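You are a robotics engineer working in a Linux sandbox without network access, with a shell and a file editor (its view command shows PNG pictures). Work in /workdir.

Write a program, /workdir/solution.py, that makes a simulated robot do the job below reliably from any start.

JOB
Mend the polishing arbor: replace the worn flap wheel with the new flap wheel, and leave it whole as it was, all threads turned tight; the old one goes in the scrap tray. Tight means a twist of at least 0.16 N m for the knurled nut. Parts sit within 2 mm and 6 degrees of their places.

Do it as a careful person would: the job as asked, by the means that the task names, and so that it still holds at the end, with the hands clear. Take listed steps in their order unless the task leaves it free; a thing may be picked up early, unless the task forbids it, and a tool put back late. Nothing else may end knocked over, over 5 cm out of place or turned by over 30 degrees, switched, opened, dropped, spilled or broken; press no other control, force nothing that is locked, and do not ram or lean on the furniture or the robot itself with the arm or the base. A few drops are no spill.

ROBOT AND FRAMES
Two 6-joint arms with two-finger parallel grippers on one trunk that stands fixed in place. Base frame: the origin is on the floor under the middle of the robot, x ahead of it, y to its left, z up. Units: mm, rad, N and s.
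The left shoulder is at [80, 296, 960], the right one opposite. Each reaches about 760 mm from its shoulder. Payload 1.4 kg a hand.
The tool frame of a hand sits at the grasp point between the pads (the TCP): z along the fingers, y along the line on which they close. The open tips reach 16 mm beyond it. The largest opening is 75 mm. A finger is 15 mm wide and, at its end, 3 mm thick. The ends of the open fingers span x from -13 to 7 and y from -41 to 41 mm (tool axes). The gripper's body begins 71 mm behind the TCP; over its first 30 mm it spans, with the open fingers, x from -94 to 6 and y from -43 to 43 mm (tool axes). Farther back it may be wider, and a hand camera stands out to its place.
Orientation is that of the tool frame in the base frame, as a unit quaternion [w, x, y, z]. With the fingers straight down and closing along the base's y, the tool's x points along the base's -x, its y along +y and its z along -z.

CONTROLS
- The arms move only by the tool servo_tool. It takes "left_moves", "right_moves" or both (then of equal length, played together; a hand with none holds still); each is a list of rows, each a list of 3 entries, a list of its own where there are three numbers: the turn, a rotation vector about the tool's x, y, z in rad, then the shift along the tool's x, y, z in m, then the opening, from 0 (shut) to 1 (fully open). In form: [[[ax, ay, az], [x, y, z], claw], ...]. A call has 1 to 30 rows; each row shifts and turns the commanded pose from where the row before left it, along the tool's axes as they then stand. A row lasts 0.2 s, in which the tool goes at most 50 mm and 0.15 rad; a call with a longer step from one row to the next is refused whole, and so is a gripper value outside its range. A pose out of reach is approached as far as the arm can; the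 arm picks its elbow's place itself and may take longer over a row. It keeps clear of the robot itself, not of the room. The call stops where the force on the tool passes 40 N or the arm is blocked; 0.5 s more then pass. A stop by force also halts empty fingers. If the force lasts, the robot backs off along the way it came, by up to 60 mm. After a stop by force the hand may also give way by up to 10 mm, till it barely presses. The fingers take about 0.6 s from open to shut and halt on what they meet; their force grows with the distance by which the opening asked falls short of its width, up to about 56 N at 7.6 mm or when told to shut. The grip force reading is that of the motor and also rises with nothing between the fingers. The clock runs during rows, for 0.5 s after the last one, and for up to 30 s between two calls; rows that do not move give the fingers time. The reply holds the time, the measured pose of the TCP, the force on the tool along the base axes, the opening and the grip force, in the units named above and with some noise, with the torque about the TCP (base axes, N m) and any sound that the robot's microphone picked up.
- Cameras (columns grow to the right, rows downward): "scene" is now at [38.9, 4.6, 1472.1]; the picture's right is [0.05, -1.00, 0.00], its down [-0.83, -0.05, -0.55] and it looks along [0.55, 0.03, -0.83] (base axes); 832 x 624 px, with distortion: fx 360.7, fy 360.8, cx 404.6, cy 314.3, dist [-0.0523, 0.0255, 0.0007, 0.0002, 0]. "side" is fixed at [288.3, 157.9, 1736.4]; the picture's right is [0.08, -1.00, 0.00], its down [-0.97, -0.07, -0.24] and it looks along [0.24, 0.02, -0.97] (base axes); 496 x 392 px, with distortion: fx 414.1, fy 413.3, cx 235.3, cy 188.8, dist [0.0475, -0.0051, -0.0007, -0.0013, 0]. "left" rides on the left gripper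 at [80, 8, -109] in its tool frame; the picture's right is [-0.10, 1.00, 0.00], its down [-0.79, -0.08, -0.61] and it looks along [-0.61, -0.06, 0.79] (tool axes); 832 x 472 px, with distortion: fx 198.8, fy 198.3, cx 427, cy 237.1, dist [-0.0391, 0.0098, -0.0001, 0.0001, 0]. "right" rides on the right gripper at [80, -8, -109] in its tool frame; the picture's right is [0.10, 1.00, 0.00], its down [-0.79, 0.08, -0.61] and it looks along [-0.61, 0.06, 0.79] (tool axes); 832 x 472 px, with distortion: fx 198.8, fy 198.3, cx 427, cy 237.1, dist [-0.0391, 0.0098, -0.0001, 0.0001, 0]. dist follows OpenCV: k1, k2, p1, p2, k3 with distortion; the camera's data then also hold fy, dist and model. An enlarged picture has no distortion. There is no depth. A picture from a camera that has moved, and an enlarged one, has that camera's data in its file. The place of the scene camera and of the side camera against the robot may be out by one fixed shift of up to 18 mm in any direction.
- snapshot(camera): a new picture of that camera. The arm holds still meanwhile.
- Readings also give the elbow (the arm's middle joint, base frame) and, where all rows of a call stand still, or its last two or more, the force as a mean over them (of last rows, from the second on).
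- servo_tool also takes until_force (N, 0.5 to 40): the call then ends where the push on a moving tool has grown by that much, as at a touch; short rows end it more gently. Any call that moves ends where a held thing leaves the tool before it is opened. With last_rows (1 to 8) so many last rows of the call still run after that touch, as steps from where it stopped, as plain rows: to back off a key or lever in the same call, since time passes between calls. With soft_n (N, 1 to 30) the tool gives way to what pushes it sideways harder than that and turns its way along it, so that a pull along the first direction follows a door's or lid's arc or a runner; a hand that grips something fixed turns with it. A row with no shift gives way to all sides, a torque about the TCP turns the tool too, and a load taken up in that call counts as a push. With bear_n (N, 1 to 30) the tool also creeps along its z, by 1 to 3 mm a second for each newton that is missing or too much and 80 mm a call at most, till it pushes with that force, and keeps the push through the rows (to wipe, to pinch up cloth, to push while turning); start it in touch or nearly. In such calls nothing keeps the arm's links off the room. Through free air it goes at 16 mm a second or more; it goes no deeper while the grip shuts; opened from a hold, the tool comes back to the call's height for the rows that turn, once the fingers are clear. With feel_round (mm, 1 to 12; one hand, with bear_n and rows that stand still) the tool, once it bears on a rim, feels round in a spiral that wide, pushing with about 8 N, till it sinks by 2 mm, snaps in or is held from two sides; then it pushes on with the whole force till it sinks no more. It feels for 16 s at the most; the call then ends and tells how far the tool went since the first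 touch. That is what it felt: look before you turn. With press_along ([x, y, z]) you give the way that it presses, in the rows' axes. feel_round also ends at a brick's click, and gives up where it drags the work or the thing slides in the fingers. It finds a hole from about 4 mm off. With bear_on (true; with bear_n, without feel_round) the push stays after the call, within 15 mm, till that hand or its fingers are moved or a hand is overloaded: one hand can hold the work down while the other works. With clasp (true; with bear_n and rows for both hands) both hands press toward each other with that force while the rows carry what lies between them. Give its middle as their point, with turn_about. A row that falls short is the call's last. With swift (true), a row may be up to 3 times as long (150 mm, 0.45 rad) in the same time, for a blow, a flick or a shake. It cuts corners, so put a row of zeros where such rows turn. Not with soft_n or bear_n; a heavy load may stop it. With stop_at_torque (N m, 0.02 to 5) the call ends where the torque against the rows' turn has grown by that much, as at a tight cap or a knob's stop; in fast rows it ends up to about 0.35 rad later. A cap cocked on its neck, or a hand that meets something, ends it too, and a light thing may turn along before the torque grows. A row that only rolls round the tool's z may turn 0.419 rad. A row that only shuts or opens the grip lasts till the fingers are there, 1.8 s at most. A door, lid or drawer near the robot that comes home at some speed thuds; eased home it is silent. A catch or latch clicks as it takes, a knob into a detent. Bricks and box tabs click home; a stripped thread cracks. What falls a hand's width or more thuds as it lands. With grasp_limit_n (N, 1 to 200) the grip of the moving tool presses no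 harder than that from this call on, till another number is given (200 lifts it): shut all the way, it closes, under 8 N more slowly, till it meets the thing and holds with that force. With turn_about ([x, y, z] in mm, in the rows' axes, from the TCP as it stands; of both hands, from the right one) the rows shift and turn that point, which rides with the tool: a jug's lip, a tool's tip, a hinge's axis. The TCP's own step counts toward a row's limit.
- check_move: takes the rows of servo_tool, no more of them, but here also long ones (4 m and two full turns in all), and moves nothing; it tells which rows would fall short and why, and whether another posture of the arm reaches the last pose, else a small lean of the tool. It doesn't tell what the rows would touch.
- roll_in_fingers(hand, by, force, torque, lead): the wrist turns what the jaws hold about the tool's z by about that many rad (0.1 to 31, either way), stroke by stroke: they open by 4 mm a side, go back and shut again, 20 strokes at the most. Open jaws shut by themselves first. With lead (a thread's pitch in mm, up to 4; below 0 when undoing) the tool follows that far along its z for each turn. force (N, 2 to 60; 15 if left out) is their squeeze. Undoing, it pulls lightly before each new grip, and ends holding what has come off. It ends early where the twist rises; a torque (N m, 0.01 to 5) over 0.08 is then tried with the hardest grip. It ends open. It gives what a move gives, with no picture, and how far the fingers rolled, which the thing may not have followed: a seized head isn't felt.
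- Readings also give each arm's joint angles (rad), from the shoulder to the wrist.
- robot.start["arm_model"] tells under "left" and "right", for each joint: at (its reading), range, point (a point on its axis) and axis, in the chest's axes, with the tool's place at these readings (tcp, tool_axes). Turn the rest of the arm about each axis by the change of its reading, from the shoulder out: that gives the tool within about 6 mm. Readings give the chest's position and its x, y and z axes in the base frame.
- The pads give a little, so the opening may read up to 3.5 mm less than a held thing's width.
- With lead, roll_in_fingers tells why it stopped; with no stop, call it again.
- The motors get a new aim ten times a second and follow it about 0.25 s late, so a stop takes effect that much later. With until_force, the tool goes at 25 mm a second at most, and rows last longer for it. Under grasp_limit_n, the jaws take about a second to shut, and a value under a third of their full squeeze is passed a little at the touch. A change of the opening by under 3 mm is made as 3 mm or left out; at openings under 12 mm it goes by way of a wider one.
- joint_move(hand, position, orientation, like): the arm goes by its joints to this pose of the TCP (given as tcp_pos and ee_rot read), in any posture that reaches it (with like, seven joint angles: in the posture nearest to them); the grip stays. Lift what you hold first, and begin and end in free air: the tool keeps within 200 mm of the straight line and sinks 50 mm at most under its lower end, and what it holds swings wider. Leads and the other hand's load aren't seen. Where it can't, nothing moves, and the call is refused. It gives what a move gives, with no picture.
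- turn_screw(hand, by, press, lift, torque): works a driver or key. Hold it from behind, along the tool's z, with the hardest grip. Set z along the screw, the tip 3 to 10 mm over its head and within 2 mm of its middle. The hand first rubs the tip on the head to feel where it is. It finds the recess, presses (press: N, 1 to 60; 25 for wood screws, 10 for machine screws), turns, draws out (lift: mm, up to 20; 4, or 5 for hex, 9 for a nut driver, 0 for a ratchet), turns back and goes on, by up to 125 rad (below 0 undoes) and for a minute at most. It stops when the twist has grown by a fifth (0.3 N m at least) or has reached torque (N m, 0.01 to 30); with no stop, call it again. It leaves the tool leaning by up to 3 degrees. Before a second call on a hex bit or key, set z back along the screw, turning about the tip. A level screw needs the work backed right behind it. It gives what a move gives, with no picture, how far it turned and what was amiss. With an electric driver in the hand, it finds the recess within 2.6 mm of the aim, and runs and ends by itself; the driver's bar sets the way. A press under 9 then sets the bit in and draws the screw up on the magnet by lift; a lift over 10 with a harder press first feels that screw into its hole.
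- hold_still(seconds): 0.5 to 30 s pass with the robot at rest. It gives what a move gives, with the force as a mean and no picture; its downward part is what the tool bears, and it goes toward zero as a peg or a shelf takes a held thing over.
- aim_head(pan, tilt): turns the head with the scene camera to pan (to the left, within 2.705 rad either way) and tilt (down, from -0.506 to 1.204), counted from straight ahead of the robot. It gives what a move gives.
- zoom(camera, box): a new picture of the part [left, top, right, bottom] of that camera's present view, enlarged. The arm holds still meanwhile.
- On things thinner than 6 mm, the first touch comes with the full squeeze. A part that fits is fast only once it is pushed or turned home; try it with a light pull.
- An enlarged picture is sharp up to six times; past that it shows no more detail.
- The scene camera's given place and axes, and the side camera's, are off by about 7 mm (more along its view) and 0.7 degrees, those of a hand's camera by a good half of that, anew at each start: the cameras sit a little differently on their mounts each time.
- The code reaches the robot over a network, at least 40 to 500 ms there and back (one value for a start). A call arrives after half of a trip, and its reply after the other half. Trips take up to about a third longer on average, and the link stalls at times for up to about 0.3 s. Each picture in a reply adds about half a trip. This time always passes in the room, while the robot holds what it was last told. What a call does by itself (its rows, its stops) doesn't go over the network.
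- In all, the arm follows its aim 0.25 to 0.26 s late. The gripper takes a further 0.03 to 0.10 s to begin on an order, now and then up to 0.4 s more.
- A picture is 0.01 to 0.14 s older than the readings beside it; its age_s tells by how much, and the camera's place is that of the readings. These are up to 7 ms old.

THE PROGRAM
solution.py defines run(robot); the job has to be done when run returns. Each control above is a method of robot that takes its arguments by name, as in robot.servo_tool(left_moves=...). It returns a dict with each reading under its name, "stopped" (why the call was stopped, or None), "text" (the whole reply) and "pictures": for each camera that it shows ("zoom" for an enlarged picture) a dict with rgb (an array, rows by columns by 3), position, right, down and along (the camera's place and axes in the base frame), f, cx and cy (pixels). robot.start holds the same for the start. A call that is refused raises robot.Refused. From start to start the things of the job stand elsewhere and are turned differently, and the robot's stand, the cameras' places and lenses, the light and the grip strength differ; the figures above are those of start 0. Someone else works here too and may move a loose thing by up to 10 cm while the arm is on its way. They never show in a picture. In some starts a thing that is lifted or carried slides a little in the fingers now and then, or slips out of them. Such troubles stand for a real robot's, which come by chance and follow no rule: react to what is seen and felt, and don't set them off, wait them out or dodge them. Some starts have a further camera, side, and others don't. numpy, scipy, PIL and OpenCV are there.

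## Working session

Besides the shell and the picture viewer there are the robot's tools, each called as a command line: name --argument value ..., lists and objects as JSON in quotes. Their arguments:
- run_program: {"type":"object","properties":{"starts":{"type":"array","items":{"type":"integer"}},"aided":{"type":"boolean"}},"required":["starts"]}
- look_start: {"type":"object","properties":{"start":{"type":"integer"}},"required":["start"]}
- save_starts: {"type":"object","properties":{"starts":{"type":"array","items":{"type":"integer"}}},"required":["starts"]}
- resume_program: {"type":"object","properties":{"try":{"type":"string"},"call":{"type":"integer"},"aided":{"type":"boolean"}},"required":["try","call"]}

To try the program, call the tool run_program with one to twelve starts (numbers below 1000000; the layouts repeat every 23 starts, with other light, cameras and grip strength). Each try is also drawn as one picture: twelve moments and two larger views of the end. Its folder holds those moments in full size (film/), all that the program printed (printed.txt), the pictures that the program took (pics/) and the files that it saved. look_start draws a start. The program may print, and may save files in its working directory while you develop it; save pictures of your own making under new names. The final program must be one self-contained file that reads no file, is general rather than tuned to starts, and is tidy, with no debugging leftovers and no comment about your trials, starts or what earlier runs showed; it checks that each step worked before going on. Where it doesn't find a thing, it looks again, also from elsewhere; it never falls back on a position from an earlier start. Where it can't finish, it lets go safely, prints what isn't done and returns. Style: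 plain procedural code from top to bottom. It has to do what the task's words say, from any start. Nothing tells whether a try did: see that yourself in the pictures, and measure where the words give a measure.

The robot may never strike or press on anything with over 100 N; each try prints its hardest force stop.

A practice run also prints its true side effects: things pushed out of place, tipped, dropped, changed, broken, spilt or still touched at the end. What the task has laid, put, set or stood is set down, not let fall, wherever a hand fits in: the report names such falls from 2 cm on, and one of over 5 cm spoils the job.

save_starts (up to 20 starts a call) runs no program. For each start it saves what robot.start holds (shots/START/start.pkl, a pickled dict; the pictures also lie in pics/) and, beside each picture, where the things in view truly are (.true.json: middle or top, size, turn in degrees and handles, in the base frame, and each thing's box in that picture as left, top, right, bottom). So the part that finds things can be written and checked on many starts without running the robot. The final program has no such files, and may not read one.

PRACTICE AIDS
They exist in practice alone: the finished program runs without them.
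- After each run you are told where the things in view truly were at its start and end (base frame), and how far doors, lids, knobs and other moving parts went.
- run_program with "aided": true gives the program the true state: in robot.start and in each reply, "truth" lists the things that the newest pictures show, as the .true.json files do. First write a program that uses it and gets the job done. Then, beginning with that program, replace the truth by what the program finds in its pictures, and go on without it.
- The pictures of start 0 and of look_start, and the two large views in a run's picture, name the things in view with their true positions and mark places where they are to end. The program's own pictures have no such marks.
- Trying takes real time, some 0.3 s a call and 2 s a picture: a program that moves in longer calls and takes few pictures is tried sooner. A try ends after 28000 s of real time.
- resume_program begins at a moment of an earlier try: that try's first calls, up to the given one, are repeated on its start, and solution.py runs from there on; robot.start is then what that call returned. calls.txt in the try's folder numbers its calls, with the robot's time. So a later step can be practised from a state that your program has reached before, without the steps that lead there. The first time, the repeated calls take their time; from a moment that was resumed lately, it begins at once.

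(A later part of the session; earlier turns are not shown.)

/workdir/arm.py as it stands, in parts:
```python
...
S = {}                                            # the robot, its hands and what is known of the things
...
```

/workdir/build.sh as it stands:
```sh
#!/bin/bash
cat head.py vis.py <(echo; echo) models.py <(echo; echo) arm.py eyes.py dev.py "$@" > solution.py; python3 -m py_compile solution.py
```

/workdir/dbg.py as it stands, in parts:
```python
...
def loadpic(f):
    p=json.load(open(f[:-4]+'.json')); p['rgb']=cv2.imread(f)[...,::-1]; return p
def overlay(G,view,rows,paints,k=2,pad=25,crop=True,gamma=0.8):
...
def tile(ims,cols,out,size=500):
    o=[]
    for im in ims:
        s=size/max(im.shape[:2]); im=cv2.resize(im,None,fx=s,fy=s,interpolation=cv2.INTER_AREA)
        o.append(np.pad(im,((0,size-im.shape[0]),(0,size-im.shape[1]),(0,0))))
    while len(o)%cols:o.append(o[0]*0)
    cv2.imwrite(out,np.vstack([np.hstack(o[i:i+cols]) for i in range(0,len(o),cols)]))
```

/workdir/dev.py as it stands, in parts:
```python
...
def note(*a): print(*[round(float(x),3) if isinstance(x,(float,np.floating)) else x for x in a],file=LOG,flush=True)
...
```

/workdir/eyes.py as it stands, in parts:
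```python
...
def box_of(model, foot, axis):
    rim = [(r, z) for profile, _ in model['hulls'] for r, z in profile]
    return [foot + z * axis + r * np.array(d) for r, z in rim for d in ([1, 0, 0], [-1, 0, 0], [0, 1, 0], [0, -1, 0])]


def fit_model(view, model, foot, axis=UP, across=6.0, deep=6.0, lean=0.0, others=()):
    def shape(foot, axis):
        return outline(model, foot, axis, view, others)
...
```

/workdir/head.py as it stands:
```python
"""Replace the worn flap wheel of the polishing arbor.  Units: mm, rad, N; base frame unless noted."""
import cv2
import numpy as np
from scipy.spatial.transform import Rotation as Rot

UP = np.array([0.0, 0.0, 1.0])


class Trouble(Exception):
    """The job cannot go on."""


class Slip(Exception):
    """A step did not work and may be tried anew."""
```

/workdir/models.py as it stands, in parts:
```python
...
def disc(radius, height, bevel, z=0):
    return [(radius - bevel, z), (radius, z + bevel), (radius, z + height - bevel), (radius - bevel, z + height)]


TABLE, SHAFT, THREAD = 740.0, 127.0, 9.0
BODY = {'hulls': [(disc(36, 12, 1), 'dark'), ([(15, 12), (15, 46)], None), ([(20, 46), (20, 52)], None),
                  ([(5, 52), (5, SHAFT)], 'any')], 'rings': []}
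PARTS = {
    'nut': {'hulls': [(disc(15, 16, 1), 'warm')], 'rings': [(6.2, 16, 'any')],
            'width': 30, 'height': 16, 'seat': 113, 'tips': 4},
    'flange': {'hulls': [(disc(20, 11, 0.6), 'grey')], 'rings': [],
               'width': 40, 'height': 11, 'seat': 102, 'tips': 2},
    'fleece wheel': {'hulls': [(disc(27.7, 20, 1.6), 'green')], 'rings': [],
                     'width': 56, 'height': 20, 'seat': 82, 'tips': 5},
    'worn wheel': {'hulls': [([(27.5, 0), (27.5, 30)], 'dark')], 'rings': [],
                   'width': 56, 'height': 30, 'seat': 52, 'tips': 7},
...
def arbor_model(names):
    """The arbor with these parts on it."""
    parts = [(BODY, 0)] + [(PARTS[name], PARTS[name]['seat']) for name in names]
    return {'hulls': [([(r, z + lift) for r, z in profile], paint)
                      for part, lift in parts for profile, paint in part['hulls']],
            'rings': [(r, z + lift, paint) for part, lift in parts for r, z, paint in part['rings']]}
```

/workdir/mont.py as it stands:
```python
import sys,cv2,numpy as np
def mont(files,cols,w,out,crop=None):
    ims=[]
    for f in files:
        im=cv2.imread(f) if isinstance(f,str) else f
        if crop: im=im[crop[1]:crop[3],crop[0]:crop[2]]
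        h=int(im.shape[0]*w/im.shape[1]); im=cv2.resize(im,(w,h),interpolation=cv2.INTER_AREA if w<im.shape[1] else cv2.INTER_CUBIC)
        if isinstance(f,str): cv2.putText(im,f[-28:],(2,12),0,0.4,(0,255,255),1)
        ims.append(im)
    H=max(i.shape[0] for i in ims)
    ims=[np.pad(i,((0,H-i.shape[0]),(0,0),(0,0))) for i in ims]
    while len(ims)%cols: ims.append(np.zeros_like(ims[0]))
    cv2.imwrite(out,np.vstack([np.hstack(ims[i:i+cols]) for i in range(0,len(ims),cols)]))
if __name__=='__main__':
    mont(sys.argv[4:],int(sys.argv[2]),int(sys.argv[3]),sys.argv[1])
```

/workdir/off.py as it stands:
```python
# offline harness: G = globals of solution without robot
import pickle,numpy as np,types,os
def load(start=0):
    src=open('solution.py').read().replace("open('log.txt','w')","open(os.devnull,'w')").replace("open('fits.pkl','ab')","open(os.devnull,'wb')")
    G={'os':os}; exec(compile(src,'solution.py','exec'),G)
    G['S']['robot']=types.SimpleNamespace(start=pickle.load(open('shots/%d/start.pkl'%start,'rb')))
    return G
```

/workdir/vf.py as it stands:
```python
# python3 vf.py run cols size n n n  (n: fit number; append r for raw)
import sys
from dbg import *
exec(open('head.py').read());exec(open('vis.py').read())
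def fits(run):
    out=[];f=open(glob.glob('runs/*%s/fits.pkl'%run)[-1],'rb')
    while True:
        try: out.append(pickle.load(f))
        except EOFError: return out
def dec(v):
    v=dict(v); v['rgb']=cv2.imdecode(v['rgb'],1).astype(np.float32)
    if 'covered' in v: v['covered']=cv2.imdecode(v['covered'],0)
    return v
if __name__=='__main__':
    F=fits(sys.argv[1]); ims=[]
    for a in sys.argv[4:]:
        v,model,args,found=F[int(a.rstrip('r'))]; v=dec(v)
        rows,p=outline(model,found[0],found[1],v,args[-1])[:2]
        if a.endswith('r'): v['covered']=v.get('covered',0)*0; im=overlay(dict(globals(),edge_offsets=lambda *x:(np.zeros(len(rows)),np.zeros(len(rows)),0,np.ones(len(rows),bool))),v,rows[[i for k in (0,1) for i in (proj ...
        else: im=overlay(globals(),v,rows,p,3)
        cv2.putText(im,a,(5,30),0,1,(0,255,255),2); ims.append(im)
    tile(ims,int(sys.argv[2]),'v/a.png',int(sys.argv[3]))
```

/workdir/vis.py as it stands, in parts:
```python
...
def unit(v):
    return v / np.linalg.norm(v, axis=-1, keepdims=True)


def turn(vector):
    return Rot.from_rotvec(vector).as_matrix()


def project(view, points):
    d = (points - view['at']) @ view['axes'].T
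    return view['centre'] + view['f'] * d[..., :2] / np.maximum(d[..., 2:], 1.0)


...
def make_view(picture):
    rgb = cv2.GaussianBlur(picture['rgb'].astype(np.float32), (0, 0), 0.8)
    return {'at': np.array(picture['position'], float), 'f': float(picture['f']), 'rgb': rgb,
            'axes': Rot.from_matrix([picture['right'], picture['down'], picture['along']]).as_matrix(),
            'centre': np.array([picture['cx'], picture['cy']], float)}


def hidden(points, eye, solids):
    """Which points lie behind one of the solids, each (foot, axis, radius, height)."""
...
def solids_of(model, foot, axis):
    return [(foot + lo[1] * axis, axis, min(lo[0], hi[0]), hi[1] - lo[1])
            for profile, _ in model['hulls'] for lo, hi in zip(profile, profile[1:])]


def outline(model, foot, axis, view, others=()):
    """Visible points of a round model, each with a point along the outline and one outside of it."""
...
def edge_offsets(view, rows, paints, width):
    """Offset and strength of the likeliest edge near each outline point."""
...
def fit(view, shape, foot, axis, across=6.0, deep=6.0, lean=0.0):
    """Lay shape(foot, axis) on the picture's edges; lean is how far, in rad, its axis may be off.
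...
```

View /workdir/v/a.png

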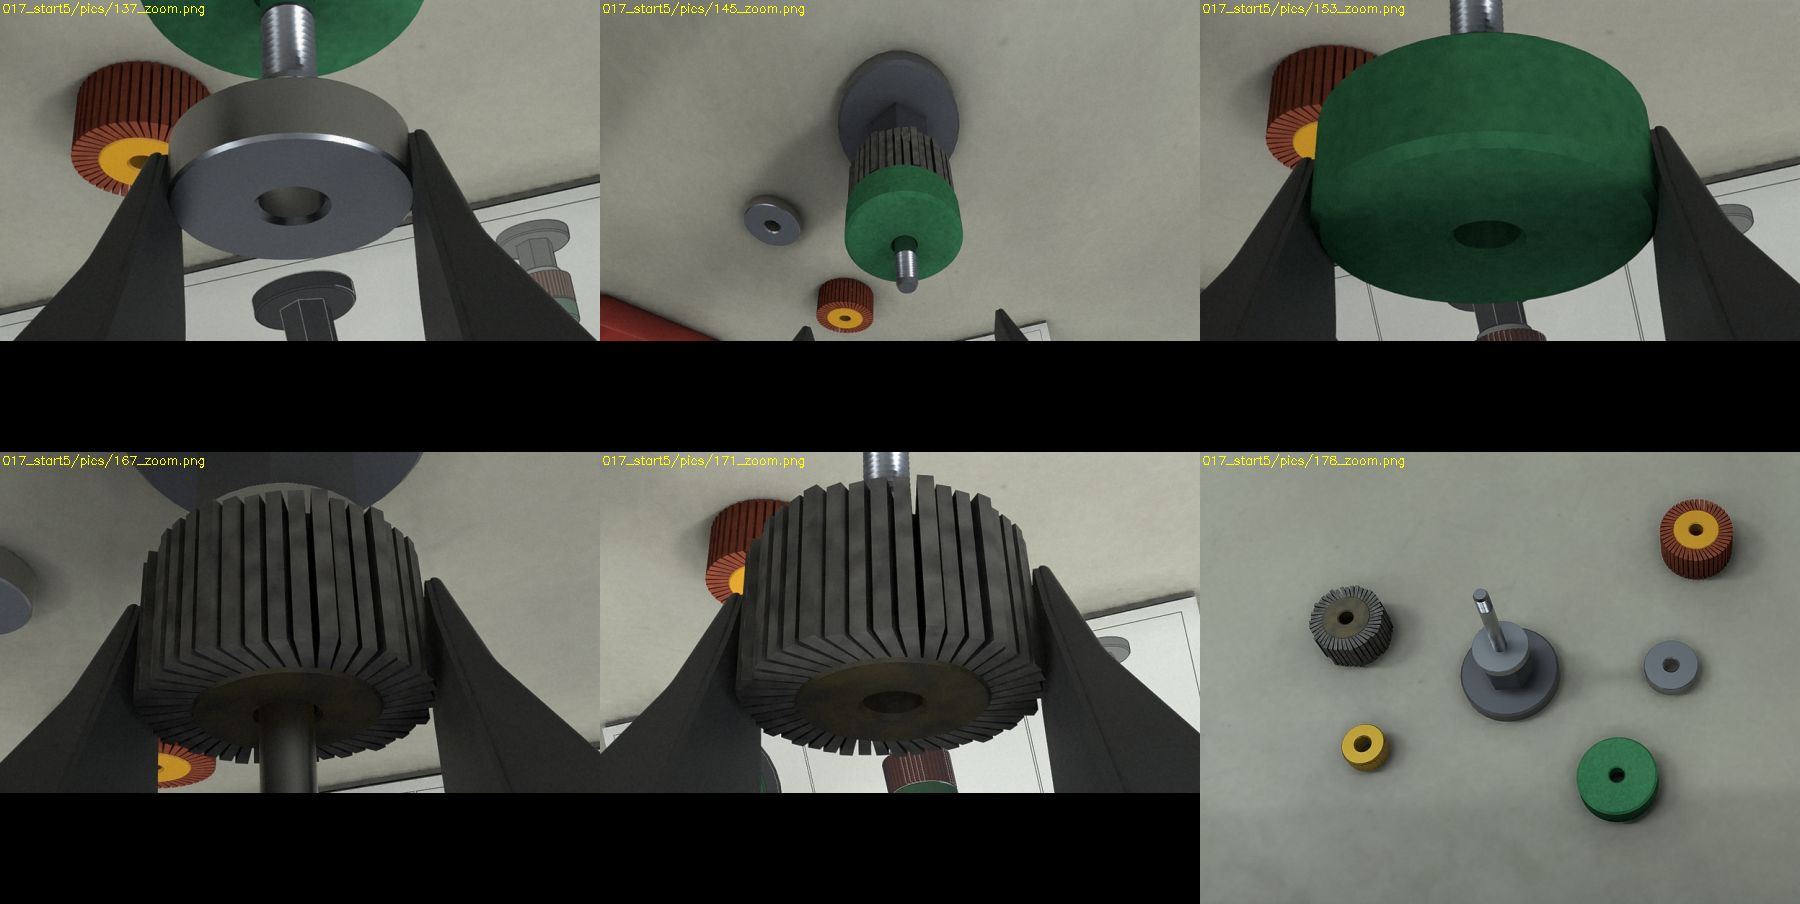

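```bash
cd /workdir; cat > resid.py <<'E'
# python3 resid.py run model n n ...  refit with the current model and print residuals per line (mm)
from vf import *
exec(open('models.py').read())
F=fits(sys.argv[1]); ims=[]
for spec in sys.argv[2:]:
    name,ns=spec.split(':')
    model=PARTS[name] if name in PARTS else arbor_model([n for n in PARTS if n[:3] in name.split('+')])
    for n in ns.split(','):
        v,_,args,found=F[int(n)]; v=dec(v)
        sh=lambda f,a:outline(model,f,a,v,args[5])
        foot,axis,share=fit(v,sh,*args[:5])
        rows,p,names=sh(foot,axis); off,st,_,ok=edge_offsets(v,rows,p,4)
        mm=np.linalg.norm(rows[:,0]-v['at'],axis=1)/v['f']
        print(name,n,args[0],'->',foot,np.degrees(axis[:2]),'%.2f'%share,' '.join('%s:%.2f(%.1f)'%(k,np.median((off*mm)[(names==k)&ok]),np.mean(st[(names==k)&ok])) for k in dict.fromkeys(names) if ((names==k)&ok).sum()>3))
        im=overlay(globals(),v,rows,p,2); cv2.putText(im,n,(5,30),0,1,(0,255,255),2); ims.append(im)
tile(ims,4,'v/a.png',440)
E
python3 - <<'E'
s=open('/workdir/models.py').read()
s=s.replace("""{'hulls': [(disc(20, 11, 0.6), 'grey')], 'rings': [],""","""{'hulls': [(disc(20, 11, 0.6), 'any')], 'rings': [(6.2, 11, 'any')],""")
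s=s.replace("""[(disc(27.7, 20, 1.6), 'green')], 'rings': [],""","""[(disc(27.7, 20, 1.6), 'green')], 'rings': [(5.5, 20, 'dark')],""")
s=s.replace("""[([(27.5, 0), (27.5, 30)], 'dark')], 'rings': [],""","""[([(27.2, 0), (27.2, 30)], 'dark')], 'rings': [(17, 30, 'any')],""")
s=s.replace("([(5, 52), (5, SHAFT)], 'any')","([(5, 52), (5, SHAFT - 1), (4, SHAFT)], 'any')")
open('/workdir/models.py','w').write(s)
E
python3 resid.py 017_start5 flange:81,82 "fleece wheel:87,88" "worn wheel:94" wor+fle:83 wor:89,91
```

```text
flange 81 [364.16 133.12 844.25] -> [364.52 132.86 844.23] [-0.01 -0.04] 0.82 6.2,11:0.08(0.7) 19.4,0:-0.05(0.6) 20,0.6:0.00(0.6) 19.4,11:0.01(0.7)
flange 82 [362.83 134.69 883.09] -> [362.86 134.61 883.05] [ 0.67 -0.48] 0.94 6.2,11:0.09(0.6) 19.4,0:-0.01(0.7) 20,0.6:0.00(0.7) 19.4,11:-0.01(0.8)
fleece wheel 87 [364.5  134.54 824.08] -> [364.43 134.64 824.49] [-0.23 -0.17] 0.72 5.5,20:0.32(0.4) 26.1,0:0.01(0.7) 27.7,1.6:-0.01(0.7) 27.7,1.6|:-0.01(0.7) 26.1,20:0.00(0.6)
fleece wheel 88 [364.71 134.61 884.42] -> [364.74 134.57 884.47] [ 0.01 -0.4 ] 0.80 5.5,20:0.26(0.6) 26.1,0:-0.02(0.7) 27.7,1.6:0.01(0.8) 26.1,20:-0.01(0.7)
worn wheel 94 [367.76 130.51 881.  ] -> [366.69 131.33 881.69] [ 1.   -0.66] 0.38 17,30:0.14(0.5) 27.2,0:0.03(0.7) 27.2,0|:0.02(0.8) 27.2,30:-0.02(0.8)
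wor+fle 83 [364.21 133.21 742.25] -> [365.51 134.72 743.3 ] [-0.17  0.14] 0.77 5.5,102:0.58(0.8) 36,1:0.01(0.7) 36,1|:-0.34(0.7) 36,11:-0.34(0.7) 5,52|:0.07(0.6) 5,126:-0.14(0.8) 4,127:0.45(0.8) 27.7,83.6:-0.02(0.7) 27.7,83.6|:-0.05(0.7) 27.7,100.4:0.03(0.7) 26.1,102:0.08(0.7) 27.2,52:0.05(0.3) 27.2,52|:0.18(0.8)
wor 89 [364.74 134.98 742.08] -> [365.86 135.7  740.42] [ 0.94 -0.63] 0.69 17,82:0.54(0.5) 36,1:-0.02(0.7) 36,1|:-0.04(0.7) 36,11:0.23(0.7) 5,52|:0.06(0.6) 5,126:-0.36(0.8) 4,127:0.20(0.8) 27.2,52:-0.36(0.4) 27.2,52|:0.27(0.8) 27.2,82:-0.50(0.8)
wor 91 [367.12 134.86 740.25] -> [366.05 134.56 740.58] [ 0.75 -0.56] 0.68 17,82:0.54(0.5) 36,1:0.04(0.7) 36,1|:-0.14(0.6) 36,11:0.25(0.7) 5,52|:-0.06(0.7) 4,127:-0.37(0.7) 27.2,52:-0.36(0.4) 27.2,52|:0.39(0.8) 27.2,82:-0.20(0.8)
```

View /workdir/v/a.png

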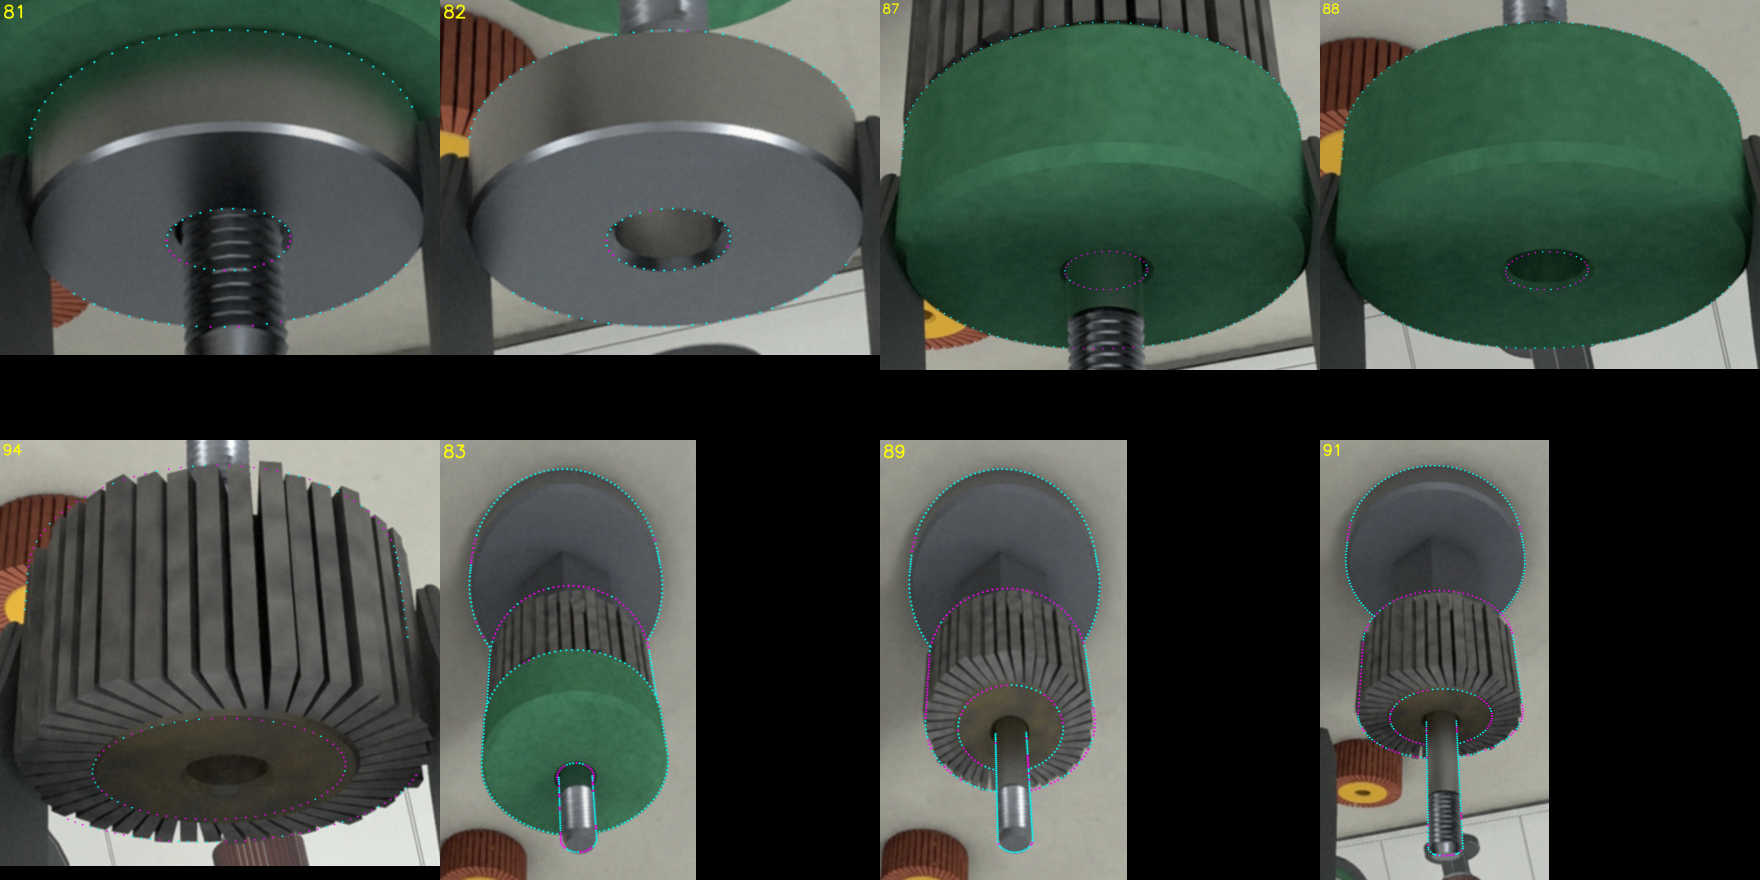

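```bash
cd /workdir; python3 - <<'E'
s=open('/workdir/models.py').read()
s=s.replace("(5.5, 20, 'dark')","(5.8, 20, 'dark')").replace("'rings': [(17, 30, 'any')],","'rings': [(17.4, 30, 'any')],")
s=s.replace("([(20, 46), (20, 52)], None)","(disc(20, 6, 0.5, 46), 'any')")
open('/workdir/models.py','w').write(s)
E
cat > t8.py <<'E'
from dbg import *
for f in ('head.py','vis.py','models.py'): exec(open(f).read())
TONES=np.array([[1/3,1/3,1/3],[1,-1,0],[.5,.5,-1]])
def samp(v,pts):
    p=project(v,pts).astype(np.float32)
    return np.log(cv2.remap(v['rgb'],p[None,:,0],p[None,:,1],cv2.INTER_LINEAR)[0]+6)@TONES.T
def ring(v,foot,r,z,arc):
    a=np.arctan2(*(v['at']-foot)[1::-1])+np.linspace(-arc,arc,12)
    return np.median(samp(v,foot+np.c_[r*np.cos(a),r*np.sin(a),np.full(12,z)]),0)
M={'new wheel':[(11.5,30,3),(23,30,3),(28,15,1)],'arbor':[(29,12,1.2),(27,67,1),(28,92,1),(24,102,1.3),(17.5,113,1),(15,121,1),(11,129,3),(46,0,1.5)]}
out={}
for s in range(92,104):
    d='runs/012_start%d/'%s; T={t['name']:t for t in json.load(open(d+'truth.json')) if 'centre' in t}
    W=make_view(loadpic(glob.glob(d+'pics/006*.png')[0]))
    g=np.mgrid[300:650:10,-300:400:10].reshape(2,-1).T; table=np.median(samp(W,np.c_[g,np.full(len(g),740)]),0)
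    o=[]
    for name,long,k,model in (('arbor','polishing arbor','008',arbor_model(['worn wheel','fleece wheel','flange','nut'])),('new wheel','new flap wheel','009',PARTS['new wheel'])):
        v=make_view(loadpic(glob.glob(d+'pics/%s*.png'%k)[0])); t=np.r_[T[long]['centre'][:2],740]
        foot,_,share=fit(v,lambda f,a:outline(model,f,a,v),t,UP,35,20)
        pin=v['at']+(foot-v['at'])*(740-v['at'][2])/(foot[2]-v['at'][2])
        o+=[foot-t,(pin-t)[:2],round(share,2)]
        for m in M[name]:
            out.setdefault((name,m),[]).append(np.r_[ring(v,foot,*m)-table,ring(W,foot,*m)-table])
    t=np.r_[T['scrap tray']['centre'][:2],744]+(foot-np.r_[T[long]['centre'][:2],740])
    out.setdefault(('tray',0),[]).append(np.r_[ring(W,t,30,0,3)-table,ring(W,t,45,0,3)-table])
    print(s,table,*o)
for k,a in out.items(): a=np.array(a); print(k,a.mean(0),a.std(0)[:3],a.min(0)[:3],a.max(0)[:3])
for run,n,m,pos in (('017_start5',177,178,{'fleece wheel':(279,58),'flange':(365,18),'nut':(311,237),'worn wheel':(405,255),'bare':(366,137)}),('017_start9',0,0,{'fleece wheel':(563,90),'flange':(444,108),'nut':(469,295),'worn wheel':(566,319),'bare':(525,196)})):
    f=sorted(glob.glob('runs/%s/pics/*scene.png'%run))[-1]; n=int(f.split('/')[-1][:3])
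    W=make_view(loadpic(f)); v=make_view(loadpic('runs/%s/pics/%03d_zoom.png'%(run,n+1))); table=np.median(samp(W,np.c_[g,np.full(len(g),740)]),0)
    for name,p in pos.items():
        model=PARTS.get(name) or arbor_model([]); t=np.r_[p,740.]
        foot,_,share=fit(v,lambda f,a:outline(model,f,a,v),t,UP,30,20)
        ms={'fleece wheel':[(12,20,3),(22,20,3),(28,10,1)],'flange':[(13,11,3),(20,5,1)],'nut':[(10.5,16,3),(15,8,1)],'worn wheel':[(11.5,30,3),(22,30,3),(27,15,1)],'bare':[(29,12,1.2),(13,52,2)]}[name]
        print(name,foot-t,round(share,2),*[(m,ring(v,foot,*m)-table) for m in ms])
E
python3 t8.py | sed 's/array//g; s/  */ /g'
```

```text
Traceback (most recent call last):
  File "/workdir/t8.py", line 24, in <module>
    t=np.r_[T['scrap tray']['centre'][:2],744]+(foot-np.r_[T[long]['centre'][:2],740])
            ~^^^^^^^^^^^^^^
KeyError: 'scrap tray'
```

```bash
cd /workdir; sed -i "s/T={t\['name'\]:t for t in json.load(open(d+'truth.json')) if 'centre' in t}/T={t['name']:t for f in [d+'truth.json']+glob.glob('shots\/%d\/pics\/*.true.json'%(s%23)) for t in json.load(open(f)) if 'centre' in t}/" t8.py; python3 t8.py | sed 's/array//g; s/  */ /g'
```

```text
Traceback (most recent call last):
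  File "/workdir/t8.py", line 24, in <module>
    t=np.r_[T['scrap tray']['centre'][:2],744]+(foot-np.r_[T[long]['centre'][:2],740])
            ~^^^^^^^^^^^^^^
KeyError: 'scrap tray'
```

```bash
cd /workdir; python3 - <<'E'
import json,glob
for s in range(23):
    T={}
    for f in glob.glob('shots/%d/pics/*.true.json'%s)+glob.glob('shots/%d/pics/*.true.json'%(s+23))+glob.glob('shots/%d/pics/*.true.json'%(s+46))+glob.glob('runs/012_start%d/truth.json'%(s+92)):
        for t in json.load(open(f)):
            p=t.get('centre') or t.get('top'); T[t['name']]=(int(p[0]),int(p[1]),int(t.get('yaw',0)))
    print(s,*[T.get(k) for k in ('polishing arbor','new flap wheel','scrap tray','leaflet')])
E
```

```text
Traceback (most recent call last):
  File "<stdin>", line 6, in <module>
AttributeError: 'str' object has no attribute 'get'
```

```bash
cd /workdir; head -c 200 shots/0/pics/000_scene.true.json; echo; head -c 200 runs/012_start92/truth.json; cat > lay.py <<'E'
import json,glob
def things(f):
    t=json.load(open(f))
    if isinstance(t,dict): t=t.get('things') or [v for v in t.values() if isinstance(v,list)][0]
    return t
def layout(s):
    T={}; s%=23
    for f in sum([glob.glob('shots/%d/pics/*.true.json'%k) for k in (s,s+23,s+46)],[])+glob.glob('runs/012_start%d/truth.json'%(s+92)):
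        for t in things(f):
            p=t.get('centre') or t.get('top'); T[t['name']]=(int(p[0]),int(p[1]),int(t.get('yaw',0)))
    return T
if __name__=='__main__':
    for s in range(23): print(s,*[layout(s).get(k) for k in ('polishing arbor','new flap wheel','scrap tray','leaflet')])
E
python3 lay.py
```

```text
{"time_s": 0.0, "things": [{"name": "polishing arbor", "centre": [451.0, 165.0, 804.0], "size": [72.0, 72.0, 127.0], "yaw": -92.0, "tilt": 0, "foot_top_z": [740.0, 867.0], "box": [331, 305, 363, 352]}
[{"name": "polishing arbor", "centre": [451.0, 165.0, 804.0], "size": [72.0, 72.0, 127.0], "yaw": -92.0, "tilt": 0, "foot_top_z": [740.0, 867.0]}, {"name": "new flap wheel", "centre": [591.0, 58.0, 750 (451, 165, -92) (591, 58, 146) (535, -110, -90) None
1 (423, 26, -60) (448, 157, -41) (598, -124, -45) (575, 290, -41)
2 (527, 174, -69) (409, 75, 91) (435, -210, -90) (728, 163, -92)
3 (411, 62, -125) (550, 21, -49) (476, -125, -46) (626, -306, -139)
4 (482, 94, -124) (358, 45, -12) (435, -310, -90) (663, 68, -94)
5 (366, 136, -34) (470, -4, -124) (385, -260, -90) None
6 (516, 34, -77) (471, 253, 8) (485, -310, -90) None
7 (482, 87, -116) (555, 340, -3) (485, -160, -90) None
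8 (502, 41, -125) (524, 261, -166) (535, -210, -90) None
9 (524, 196, -78) (663, 216, -91) (585, -160, -90) None
10 (462, 48, 172) (598, 79, 179) (300, -244, -135) (685, -178, -131)
11 (392, 124, -127) (429, 236, 165) (435, -260, -90) None
12 (396, 162, -10) (346, 277, -52) (512, -10, -59) (769, -73, -81)
13 (447, 213, -68) (618, 301, -27) (535, -210, -90) None
14 (372, 151, -73) (556, 475, -12) (435, -160, -90) None
15 (449, 169, -161) (555, 316, 120) (535, -210, -90) None
16 (427, 203, -51) (357, 375, -53) (435, -160, -90) (656, 252, -84)
17 (496, 192, -54) (387, 276, -43) (435, -260, -90) (704, 168, -82)
18 (393, 178, -91) (454, 401, 26) (398, 18, 24) None
19 (488, 42, -114) (460, 219, -6) (485, -260, -90) None
20 (483, 41, -60) (574, 139, 94) (435, -310, -90) None
21 (503, 47, -37) (597, 277, 174) (535, -310, -90) None
22 (405, 185, -53) (515, -71, -69) (435, -360, -90) None
```

```bash
cd /workdir; python3 - <<'E'
s=open('t8.py').read()
import re
a=s.index("T={t['name']"); b=s.index('\n',a)
s=s[:a]+"T={k:{'centre':v} for k,v in layout(s).items()}"+s[b:]
open('t8.py','w').write("from lay import layout\n"+s)
E
python3 t8.py | sed 's/array//g; s/  */ /g'
```

```text
92 [5.08 0.03 0.15] [-14.55 -14.89 18.77] [ -4. -11.32] 0.71 [-12.7 -16.91 15.83] [ -0.69 -16.32] 0.82
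93 [5.04 0.02 0.15] [-9.24 -1.22 3.38] [-7.48 -1.07] 0.73 [-6.02 -1.48 -1.83] [-7.04 -1.89] 0.78
94 [5.1 0.1 0.24] [10.2 15.57 4.49] [13.31 16.75] 0.65 [10.52 16.36 2.31] [11.74 16.65] 0.78
95 [5.09 0.06 0.18] [ 19.67 -2.75 -10.41] [13.98 -3.89] 0.52 [19.98 -4.49 -6.82] [14.94 -4.84] 0.87
96 [5.02 0.06 0.16] [-2.47 13.25 7.26] [ 2.01 14.4 ] 0.69 [-1.71 13.56 5.31] [ 0.66 14.03] 0.78
97 [5.15 0.06 0.18] [-11.86 -4.28 4.1 ] [-10.01 -3.53] 0.75 [-9.72 -4.06 -0.14] [-9.8 -4.06] 0.82
98 [5.2 0.1 0.22] [19.73 0.21 -1.86] [18.47 0.1 ] 0.78 [19.97 0.13 -4.06] [17.48 -1.32] 0.82
99 [5.05 0.04 0.14] [ 7.46 14.26 -11.97] [ 0.17 12.59] 0.77 [ 9.89 17.91 -18.28] [-2.99 9.11] 0.84
100 [5.07 0.01 0.13] [ 5.24 -14.27 0.13] [ 5.32 -14.27] 0.78 [ 11.06 -13.07 -5.89] [ 7.22 -14.92] 0.9
101 [5.14 0.03 0.11] [-11.45 4.42 -2.37] [-12.96 3.81] 0.76 [-6.38 6.04 -9.98] [-14.58 3.22] 0.82
102 [5.11 0.05 0.08] [ -3.52 -23.72 23.69] [ 10.5 -22.1] 0.3 [ -3.96 -24.69 13.94] [ 6.8 -23.17] 0.53
103 [5.11 0.03 0.1 ] [ 7.41 -11.51 1.3 ] [ 8.07 -11.31] 0.75 [ 9.01 -11.35 -0.55] [ 8.7 -11.52] 0.83
('arbor', (29, 12, 1.2)) [-0.86 -0.04 -0.16 -0.83 -0.03 -0.15] [0.11 0.01 0.01] [-1.06 -0.05 -0.16] [-0.67 -0.03 -0.14]
('arbor', (27, 67, 1)) [-1.15 0.02 0. -1.12 -0. -0.01] [0.09 0.01 0.01] [-1.28 0.01 -0.01] [-0.96 0.03 0.02]
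('arbor', (28, 92, 1)) [-1.11 -0.69 -0.02 -1.04 -0.59 -0. ] [0.13 0.01 0.02] [-1.24 -0.71 -0.06] [-0.82 -0.67 0. ]
('arbor', (24, 102, 1.3)) [-0.77 -0.66 -0.05 -0.8 -0.62 -0.04] [0.11 0.02 0.01] [-1.1 -0.68 -0.06] [-0.69 -0.58 -0.03]
('arbor', (17.5, 113, 1)) [-0.73 0.12 0.31 -0.68 -0.01 0.12] [0.13 0.04 0.21] [-1.06 0.07 0.08] [-0.56 0.21 0.91]
('arbor', (15, 121, 1)) [-0.78 0.21 0.92 -0.77 0.18 0.71] [0.22 0.02 0.09] [-0.93 0.17 0.77] [-0.09 0.24 1.12]
('arbor', (11, 129, 3)) [-0.47 0.18 0.92 -0.39 0.16 0.73] [0.19 0.05 0.28] [-0.65 0.04 0.02] [0.02 0.21 1.04]
('arbor', (46, 0, 1.5)) [-0.07 -0. 0. -0.06 0. -0. ] [0.02 0. 0. ] [-0.12 -0.01 -0.01] [-0.03 0.01 0.01]
('new wheel', (11.5, 30, 3)) [-0.3 0.28 1.11 -0.19 0.26 0.95] [0.04 0.01 0.07] [-0.4 0.26 0.99] [-0.25 0.29 1.21]
('new wheel', (23, 30, 3)) [-0.76 0.62 0.51 -0.73 0.55 0.56] [0.06 0.01 0.01] [-0.9 0.6 0.49] [-0.69 0.64 0.53]
('new wheel', (28, 15, 1)) [-1.58 0.67 0.61 -1.54 0.6 0.57] [0.12 0.02 0.02] [-1.78 0.64 0.57] [-1.32 0.71 0.65]
('tray', 0) [-0.63 0.84 0.41 -0.7 0.81 0.39] [0.05 0.06 0.04] [-0.7 0.71 0.32] [-0.54 0.92 0.48]
fleece wheel [ -0.76 -14.83 -3.37] 0.9 ((12, 20, 3), ([-0.56, -0.69, -0.06])) ((22, 20, 3), ([-0.55, -0.69, -0.06])) ((28, 10, 1), ([-1.66, -0.74, 0. ]))
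flange [ 12.92 -13.82 -23.61] 0.55 ((13, 11, 3), ([-0.23, -0.05, -0.17])) ((20, 5, 1), ([-0.19, -0.05, -0.17]))
nut [ -0.89 -15.42 -5.05] 1.0 ((10.5, 16, 3), ([-0.09, 0.18, 0.97])) ((15, 8, 1), ([-0.84, 0.22, 0.78]))
worn wheel [ 5.84 -10.3 -19.57] 0.83 ((11.5, 30, 3), ([-0.54, 0.05, 0.13])) ((22, 30, 3), ([-0.53, -0.01, -0.06])) ((27, 15, 1), ([-1.45, 0.01, 0. ]))
bare [ -0.26 -14.24 -8.17] 0.94 ((29, 12, 1.2), ([-0.44, -0.04, -0.17])) ((13, 52, 2), ([-0.14, -0.05, -0.17]))
fleece wheel [-1.43 3.52 0.27] 0.9 ((12, 20, 3), ([-0.53, -0.67, -0.06])) ((22, 20, 3), ([-0.51, -0.67, -0.06])) ((28, 10, 1), ([-1.25, -0.67, -0. ]))
flange [-2.5 2.64 2.14] 0.76 ((13, 11, 3), ([-0.12, -0.06, -0.17])) ((20, 5, 1), ([-0.63, 0.01, 0.01]))
nut [-1. 4.13 -2.19] 0.96 ((10.5, 16, 3), ([-0.25, 0.18, 0.97])) ((15, 8, 1), ([-0.83, 0.24, 0.95]))
worn wheel [ 7.63 8.68 -13.01] 0.77 ((11.5, 30, 3), ([-0.52, 0.06, 0.13])) ((22, 30, 3), ([-0.47, -0.01, -0.05])) ((27, 15, 1), ([-1.21, 0.01, 0.02]))
bare [-0.76 4.09 -2.69] 0.96 ((29, 12, 1.2), ([-0.54, -0.03, -0.17])) ((13, 52, 2), ([-0.28, -0.05, -0.17]))
```

```bash
cd /workdir; cat > models.py <<'E'
# ---------------------------------------------------------------- the things

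def disc(radius, height, bevel, z=0):
    return [(radius - bevel, z), (radius, z + bevel), (radius, z + height - bevel), (radius - bevel, z + height)]


# A thing is its profiles (radius, height), the rings on its top and its marks.  A mark is a radius, a height
# and the tone there against the table's: brightness, red over green, yellow over blue, as logarithms.
TABLE, SHAFT, THREAD = 740.0, 127.0, 9.0
TRAY = np.array([75.0, 65.0, 35.0])
BODY = {'hulls': [(disc(36, 12, 1), 'dark'), ([(15, 12), (15, 46)], None), (disc(20, 6, 0.5, 46), 'any'),
                  ([(5, 52), (5, SHAFT - 1), (4, SHAFT)], 'any')], 'rings': [],
        'marks': [(46, 0, (0, 0, 0)), (29, 12, (-.7, -.04, -.16)), (14, 52, (-.2, -.05, -.17))]}
PARTS = {
    'nut': {'hulls': [(disc(15, 16, 1), 'warm')], 'rings': [(6.2, 16, 'any')],
            'marks': [(10.5, 16, (-.3, .18, .9)), (15, 8, (-.8, .2, .8))],
            'width': 30, 'height': 16, 'seat': 113, 'tips': 3.5},
    'flange': {'hulls': [(disc(20, 11, 0.6), 'any')], 'rings': [(6.2, 11, 'any')],
               'marks': [(10, 11, (-.2, -.05, -.17)), (16, 11, (-.2, -.05, -.17))],
               'width': 40, 'height': 11, 'seat': 102, 'tips': 1.5},
    'fleece wheel': {'hulls': [(disc(27.7, 20, 1.6), 'green')], 'rings': [(5.8, 20, 'dark')],
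                     'marks': [(12, 20, (-.6, -.67, -.05)), (23, 20, (-.6, -.67, -.05)), (27.7, 10, (-1.2, -.67, 0))],
                     'width': 56, 'height': 20, 'seat': 82, 'tips': 4},
    'worn wheel': {'hulls': [([(27.2, 0), (27.2, 30)], 'dark')], 'rings': [(17.4, 30, 'any')],
                   'marks': [(11.5, 30, (-.55, .05, .13)), (22.5, 30, (-.55, 0, -.05)), (27.2, 15, (-1.2, 0, 0))],
                   'width': 56, 'height': 30, 'seat': 52, 'tips': 7},
    'new wheel': {'hulls': [([(27.7, 0), (27.7, 30)], 'dark')], 'rings': [(17, 30, 'light'), (6.2, 30, 'dark')],
                  'marks': [(11.5, 30, (-.25, .27, 1.05)), (23, 30, (-.75, .6, .53)), (27.7, 15, (-1.5, .65, .6))],
                  'width': 56, 'height': 30, 'seat': 52, 'tips': 7}}


def arbor_model(names):
    """The arbor with these parts on it."""
    parts = [(BODY, 0)] + [(PARTS[name], PARTS[name]['seat'] + S['rise'] * (name == 'nut')) for name in names]
    model = {key: [(r, z + lift, look) for part, lift in parts for r, z, look in part[key]] for key in ('rings', 'marks')}
    model['hulls'] = [([(r, z + lift) for r, z in profile], paint)
                      for part, lift in parts for profile, paint in part['hulls']]
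    return model
E
cat > scene.py <<'E'
# ---------------------------------------------------------------- searching the table

TONES = np.array([[1 / 3, 1 / 3, 1 / 3], [1, -1, 0], [.5, .5, -1]], np.float32)
CELL = 4.0
GRID = np.stack(np.broadcast_arrays(*np.mgrid[200:790:CELL, -560:660:CELL], TABLE), -1)


def tones_at(view, points):
    """The tones at rows of points against the table's."""
    pixels = project(view, points).astype(np.float32)
    return np.log(cv2.remap(view['rgb'], pixels[..., 0], pixels[..., 1], cv2.INTER_LINEAR) + 6) @ TONES.T - view['table']


def scene_view(picture):
    view = make_view(picture)
    view.update(at=view['at'] + S['offset'], table=0)
    view['table'] = np.median(tones_at(view, GRID[30:110, 70:250]), (0, 1))
    return view


def likeness(view, model, feet):
    """How much, 0 to 1, the picture looks like the model standing at each of rows of feet."""
    near = unit((view['at'] - feet) * [1, 1, 0])
    side = np.cross(UP, near)
    eye = np.array([np.hypot(*(view['at'] - feet.mean((0, 1)))[:2]), 0, view['at'][2] - TABLE])
    angles = np.arange(10) * np.pi / 5
    scores = []
    for r, z, tone in model['marks']:
        ring = np.c_[r * np.cos(angles), r * np.sin(angles), np.full(10, z)]
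        ring = ring[~hidden(ring, eye, solids_of(model, np.zeros(3), UP))]
        spread = np.r_[0.35, [0.06 + 0.2 * np.hypot(*tone[1:])] * 2]
        misses = [(tones_at(view, feet + x * near + y * side + z * UP) - tone) / spread for x, y, z in ring]
        if len(misses) > 2:
            scores.append(np.exp(-0.5 * np.square(misses).sum(-1)).mean(0))
    return np.exp(np.log(np.add(scores, 0.05)).mean(0)) - 0.05


def spot_thing(whole, model, others=()):
    """The foot of a thing that stands on the table in the scene camera's picture, or None."""
    if model['marks'][0][1]:
        model = dict(model, marks=model['marks'] + [(model['width'] / 2 + 10, 0, (0, 0, 0))])
    scores = likeness(whole, model, GRID).ravel()
    feet = GRID.reshape(-1, 3)
    scores[hidden(feet + 12 * UP, whole['at'], others)] = 0
    for _ in range(4):
        guess = feet[scores.argmax()]
        if scores.max() < 0.15:
            break
        view = enlarge('scene', whole, box_of(model, guess, UP), 10)
        view.update(at=whole['at'], table=whole['table'])
        foot, _, share = fit_model(view, model, guess, UP, 8, 20, 0, others)
        like = likeness(view, model, foot[None, None])[0, 0]
        note('spot', guess, scores.max(), '->', foot, share, like)
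        if share > 0.25 and like > 0.3 and share + like > 0.95 and abs(foot[2] - TABLE) < 45:
            return view['at'] + (foot - view['at']) * (view['at'][2] - TABLE) / (view['at'][2] - foot[2])
        scores[np.linalg.norm(feet - guess, axis=1) < 30] = 0
    return None


def tray_corners(tray):
    """The corners of a tray given as x, y, z of its foot and its turn in hundredths of a rad."""
    corners = [TRAY * [x, y, z] for z in (0, 1) for x, y in ((1, 1), (1, -1), (-1, -1), (-1, 1))]
    return tray[:3] + corners @ turn([0, 0, tray[3] / 100]).T


def fit_tray(view, guess, free):
    """Lay the tray's shape on what is red in a picture, varying the values listed in free; None if it is not there."""
    red = np.where(np.log(view['rgb'][::2, ::2] + 6) @ TONES[1] > 0.45, 1.0, -1.0)
    if 'covered' in view:
        red[view['covered'][::2, ::2] > 0] = 0

    def inside(tray):
        mask = np.zeros(red.shape, np.uint8)
        cv2.fillConvexPoly(mask, cv2.convexHull(np.int32(project(view, tray_corners(tray)) * 8)), 1, shift=4)
        return red[mask > 0]

    def score(tray):
        return inside(tray).sum()
    moves = np.eye(4)[free]
    if 2 in free:
        moves[2, :3] = unit(view['at'] - guess[:3])
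    found = []
    for tray in guess + np.outer(np.arange(6) * 52, [0, 0, 0, 1]):
        for step in [32] * 4 + [16, 16, 8, 8, 4, 4, 2, 2]:
            for move in moves * step:
                tray = max([tray] + [t for t in (tray + move, tray - move) if abs(t[2] - guess[2]) < 25], key=score)
        found.append(tray)
    tray = max(found, key=score)
    seen = inside(tray)
    note('tray', guess, '->', tray, seen.sum() / max(abs(seen).sum(), 1), abs(seen).mean() if len(seen) else 0)
    return tray if seen.sum() > max(0.55 * abs(seen).sum(), 0.25 * len(seen)) else None


def spot_tray(whole):
    red = cv2.blur(np.float32(tones_at(whole, GRID)[..., 1] > 0.45), (30, 30))
    guess = np.r_[GRID.reshape(-1, 3)[red.argmax()], 0]
    view = enlarge('scene', whole, tray_corners(guess), 30)
    return fit_tray(dict(view, at=whole['at']), guess, [0, 1, 3])


def bare_table(whole):
    """For each cell of the grid, how far around it the table is bare."""
    tones = tones_at(whole, GRID)
    rough = cv2.morphologyEx(np.float32(tones), cv2.MORPH_GRADIENT, np.ones((3, 3), np.uint8))
    plain = (rough < [0.07, 0.05, 0.05]).all(-1) & (abs(tones) < [0.4, 0.07, 0.08]).all(-1)
    plain = cv2.morphologyEx(np.uint8(plain), cv2.MORPH_OPEN, np.ones((5, 5), np.uint8))
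    labels = cv2.connectedComponents(plain, connectivity=4)[1]
    beside = labels[(np.linalg.norm(GRID - S['arbor'], axis=-1) < 110) & (plain > 0)]
    table = labels == np.bincount(beside, minlength=2)[1:].argmax() + 1
    return cv2.distanceTransform(np.pad(np.uint8(table), 1), cv2.DIST_L2, 5)[1:-1, 1:-1] * CELL


E
sed -i 's/eyes.py dev.py/eyes.py scene.py dev.py/' build.sh
cat > t9.py <<'E'
from dbg import *
from lay import layout
import off,sys,time
G=off.load(); S=G['S']; S.update(offset=np.zeros(3),rise=0.)
G['note']=lambda *a:print('    ',*[round(float(x),2) if isinstance(x,(float,np.floating)) else x for x in a])
G['keep']=lambda *a:0
ims=[]
def zoomer(d):
    def enlarge(cam,view,points,pad=8,most=6):
        best=None
        for f in sorted(glob.glob(d+'pics/*zoom.png')):
            v=G['make_view'](loadpic(f))
            if np.linalg.norm(v['at']-view['at'])>1: continue
            px=G['project'](v,np.array(points))
            if (px>0).all() and (px<v['rgb'].shape[1::-1]).all() and (best is None or v['f']>best['f']): best=v
        return dict(best or view)
    return enlarge
for s in range(92,104):
    d='runs/012_start%d/'%s; T=layout(s); G['enlarge']=zoomer(d)
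    W=G['scene_view'](loadpic(glob.glob(d+'pics/006*.png')[0])); t0=time.time()
    model=G['arbor_model'](['worn wheel','fleece wheel','flange','nut'])
    a=S['arbor']=G['spot_thing'](W,model); sol=G['solids_of'](model,a,G['UP'])
    w=G['spot_thing'](W,G['PARTS']['new wheel'],sol); t=G['spot_tray'](W)
    print(s,a[:2]-T['polishing arbor'][:2],w[:2]-T['new flap wheel'][:2],t[:2]-T['scrap tray'][:2],int(np.degrees(t[3]/100)-T['scrap tray'][2]+90)%180-90,[n for n in ('nut','flange','fleece wheel','worn wheel') if (G.update(note=lambda *a:0) or G['spot_thing'](W,G['PARTS'][n],sol)) is not None])
    G['note']=lambda *a:print('    ',*[round(float(x),2) if isinstance(x,(float,np.floating)) else x for x in a])
    c=G['bare_table'](W); p=G['project'](W,G['GRID']).astype(np.float32); im=cv2.remap(W['rgb'],p[...,0],p[...,1],1)[...,::-1].copy()
    im[c>0,0]+=40; im[c>55,1]+=50; ims.append(cv2.resize(im.clip(0,255).astype(np.uint8)[::-1,::-1],None,fx=2,fy=2))
cv2.imwrite('v/a.png',np.vstack([np.hstack(ims[i:i+3]) for i in range(0,12,3)]))
E
./build.sh job.py; python3 t9.py | sed 's/  */ /g'
```

```text
 spot [448. 156. 740.] 0.48 -> [436.4 150.1 758.84] 0.71 0.52
 spot [592. 44. 740.] 0.77 -> [578.27 41.09 755.86] 0.82 0.69
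 tray [ 544. -148. 740. 0.] -> [ 534. -130. 740. 154.] 0.83 1.0
92 [ -4. -11.32] [ -0.69 -16.32] [ -1. -20.] -2 ['flange']
 spot [416. 24. 740.] 0.44 -> [413.75 24.78 743.41] 0.73 0.56
 spot [440. 156. 740.] 0.77 -> [442.09 155.53 738.09] 0.8 0.8
 tray [ 612. -124. 740. 0.] -> [ 598. -126. 740. 238.] 0.78 1.0
93 [-7.48 -1.07] [-6.97 -1.89] [ 0. -2.] 1 []
 spot [536. 192. 740.] 0.49 -> [537.22 189.58 744.46] 0.65 0.49
 spot [420. 92. 740.] 0.82 -> [419.39 91.33 742.54] 0.78 0.83
 tray [ 456. -212. 740. 0.] -> [ 448. -196. 740. 152.] 0.8 1.0
94 [13.31 16.75] [11.74 16.65] [13. 14.] -3 ['flange']
 spot [424. 60. 740.] 0.38 -> [430.62 59.24 729.67] 0.52 0.55
 spot [564. 16. 740.] 0.75 -> [569.73 16.49 733.51] 0.87 0.82
 tray [ 512. -128. 740. 0.] -> [ 496. -128. 740. -76.] 0.78 1.0
95 [13.97 -3.89] [14.93 -4.84] [20. -3.] 2 ['flange']
 spot [484. 108. 740.] 0.46 -> [479.45 107.23 747.37] 0.69 0.54
 spot [360. 60. 740.] 0.81 -> [356.02 58.5 745.92] 0.77 0.85
 tray [ 448. -316. 740. 0.] -> [ 444. -300. 740. 160.] 0.79 1.0
96 [ 2. 14.39] [ 0.65 14.03] [ 9. 10.] 1 ['flange']
 spot [356. 136. 740.] 0.47 -> [354.09 131.8 744.22] 0.75 0.58
 spot [460. -8. 740.] 0.8 -> [459.96 -7.95 740.4 ] 0.82 0.66
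 tray [ 388. -284. 740. 0.] -> [ 382. -264. 740. 158.] 0.81 1.0
97 [-10.02 -3.43] [-9.8 -3.96] [-3. -4.] 0 []
 spot [532. 36. 740.] 0.45 -> [535.7 34.21 738.18] 0.78 0.5
 spot [488. 252. 740.] 0.74 -> [490.83 253.05 736.17] 0.82 0.8
 tray [ 520. -328. 740. 0.] -> [ 510. -306. 740. 158.] 0.75 1.0
98 [18.46 0.1 ] [17.48 -1.32] [25. 4.] 0 []
 spot [484. 100. 740.] 0.41 -> [489.47 101.26 728.03] 0.77 0.52
 spot [552. 344. 740.] 0.68 -> [564.87 357.89 721.77] 0.84 0.83
 tray [ 500. -156. 740. 0.] -> [ 490. -140. 740. 154.] 0.68 1.0
99 [ 0.17 12.59] [-2.99 9.11] [ 5. 20.] -2 []
 spot [508. 28. 740.] 0.43 -> [507.16 26.73 740.25] 0.78 0.51
 spot [532. 248. 740.] 0.72 -> [535.13 247.97 734.01] 0.9 0.82
 tray [ 552. -236. 740. 0.] -> [ 542. -220. 740. 154.] 0.7 1.0
100 [ 5.32 -14.27] [ 7.22 -14.92] [ 7. -10.] -2 ['nut']
 spot [512. 200. 740.] 0.45 -> [512.29 200.36 737.86] 0.76 0.55
 spot [648. 220. 740.] 0.66 -> [655.81 221.61 730.79] 0.83 0.75
 tray [ 592. -168. 740. 0.] -> [ 580. -152. 740. 156.] 0.7 1.0
101 [-13.07 3.81] [-14.76 3.02] [-5. 8.] -1 ['nut']
 spot [468. 28. 740.] 0.47 -> [460.44 24.49 749.68] 0.62 0.54
 spot [604. 56. 740.] 0.66 -> [598.73 54.93 749.38] 0.82 0.8
 tray [ 316. -280. 740. 0.] -> [ 306. -274. 740. 80.] 0.87 1.0
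102 [ 4.08 -22.86] [ 7.99 -23.04] [ 6. -30.] 0 []
 spot [400. 116. 740.] 0.43 -> [399.37 112.48 741.36] 0.75 0.57
 spot [436. 224. 740.] 0.68 -> [437.77 224.59 739.79] 0.82 0.78
 tray [ 456. -292. 740. 0.] -> [ 448. -272. 740. 156.] 0.77 1.0
103 [ 8.07 -11.31] [ 8.66 -11.47] [ 13. -12.] -1 ['nut', 'flange']
```

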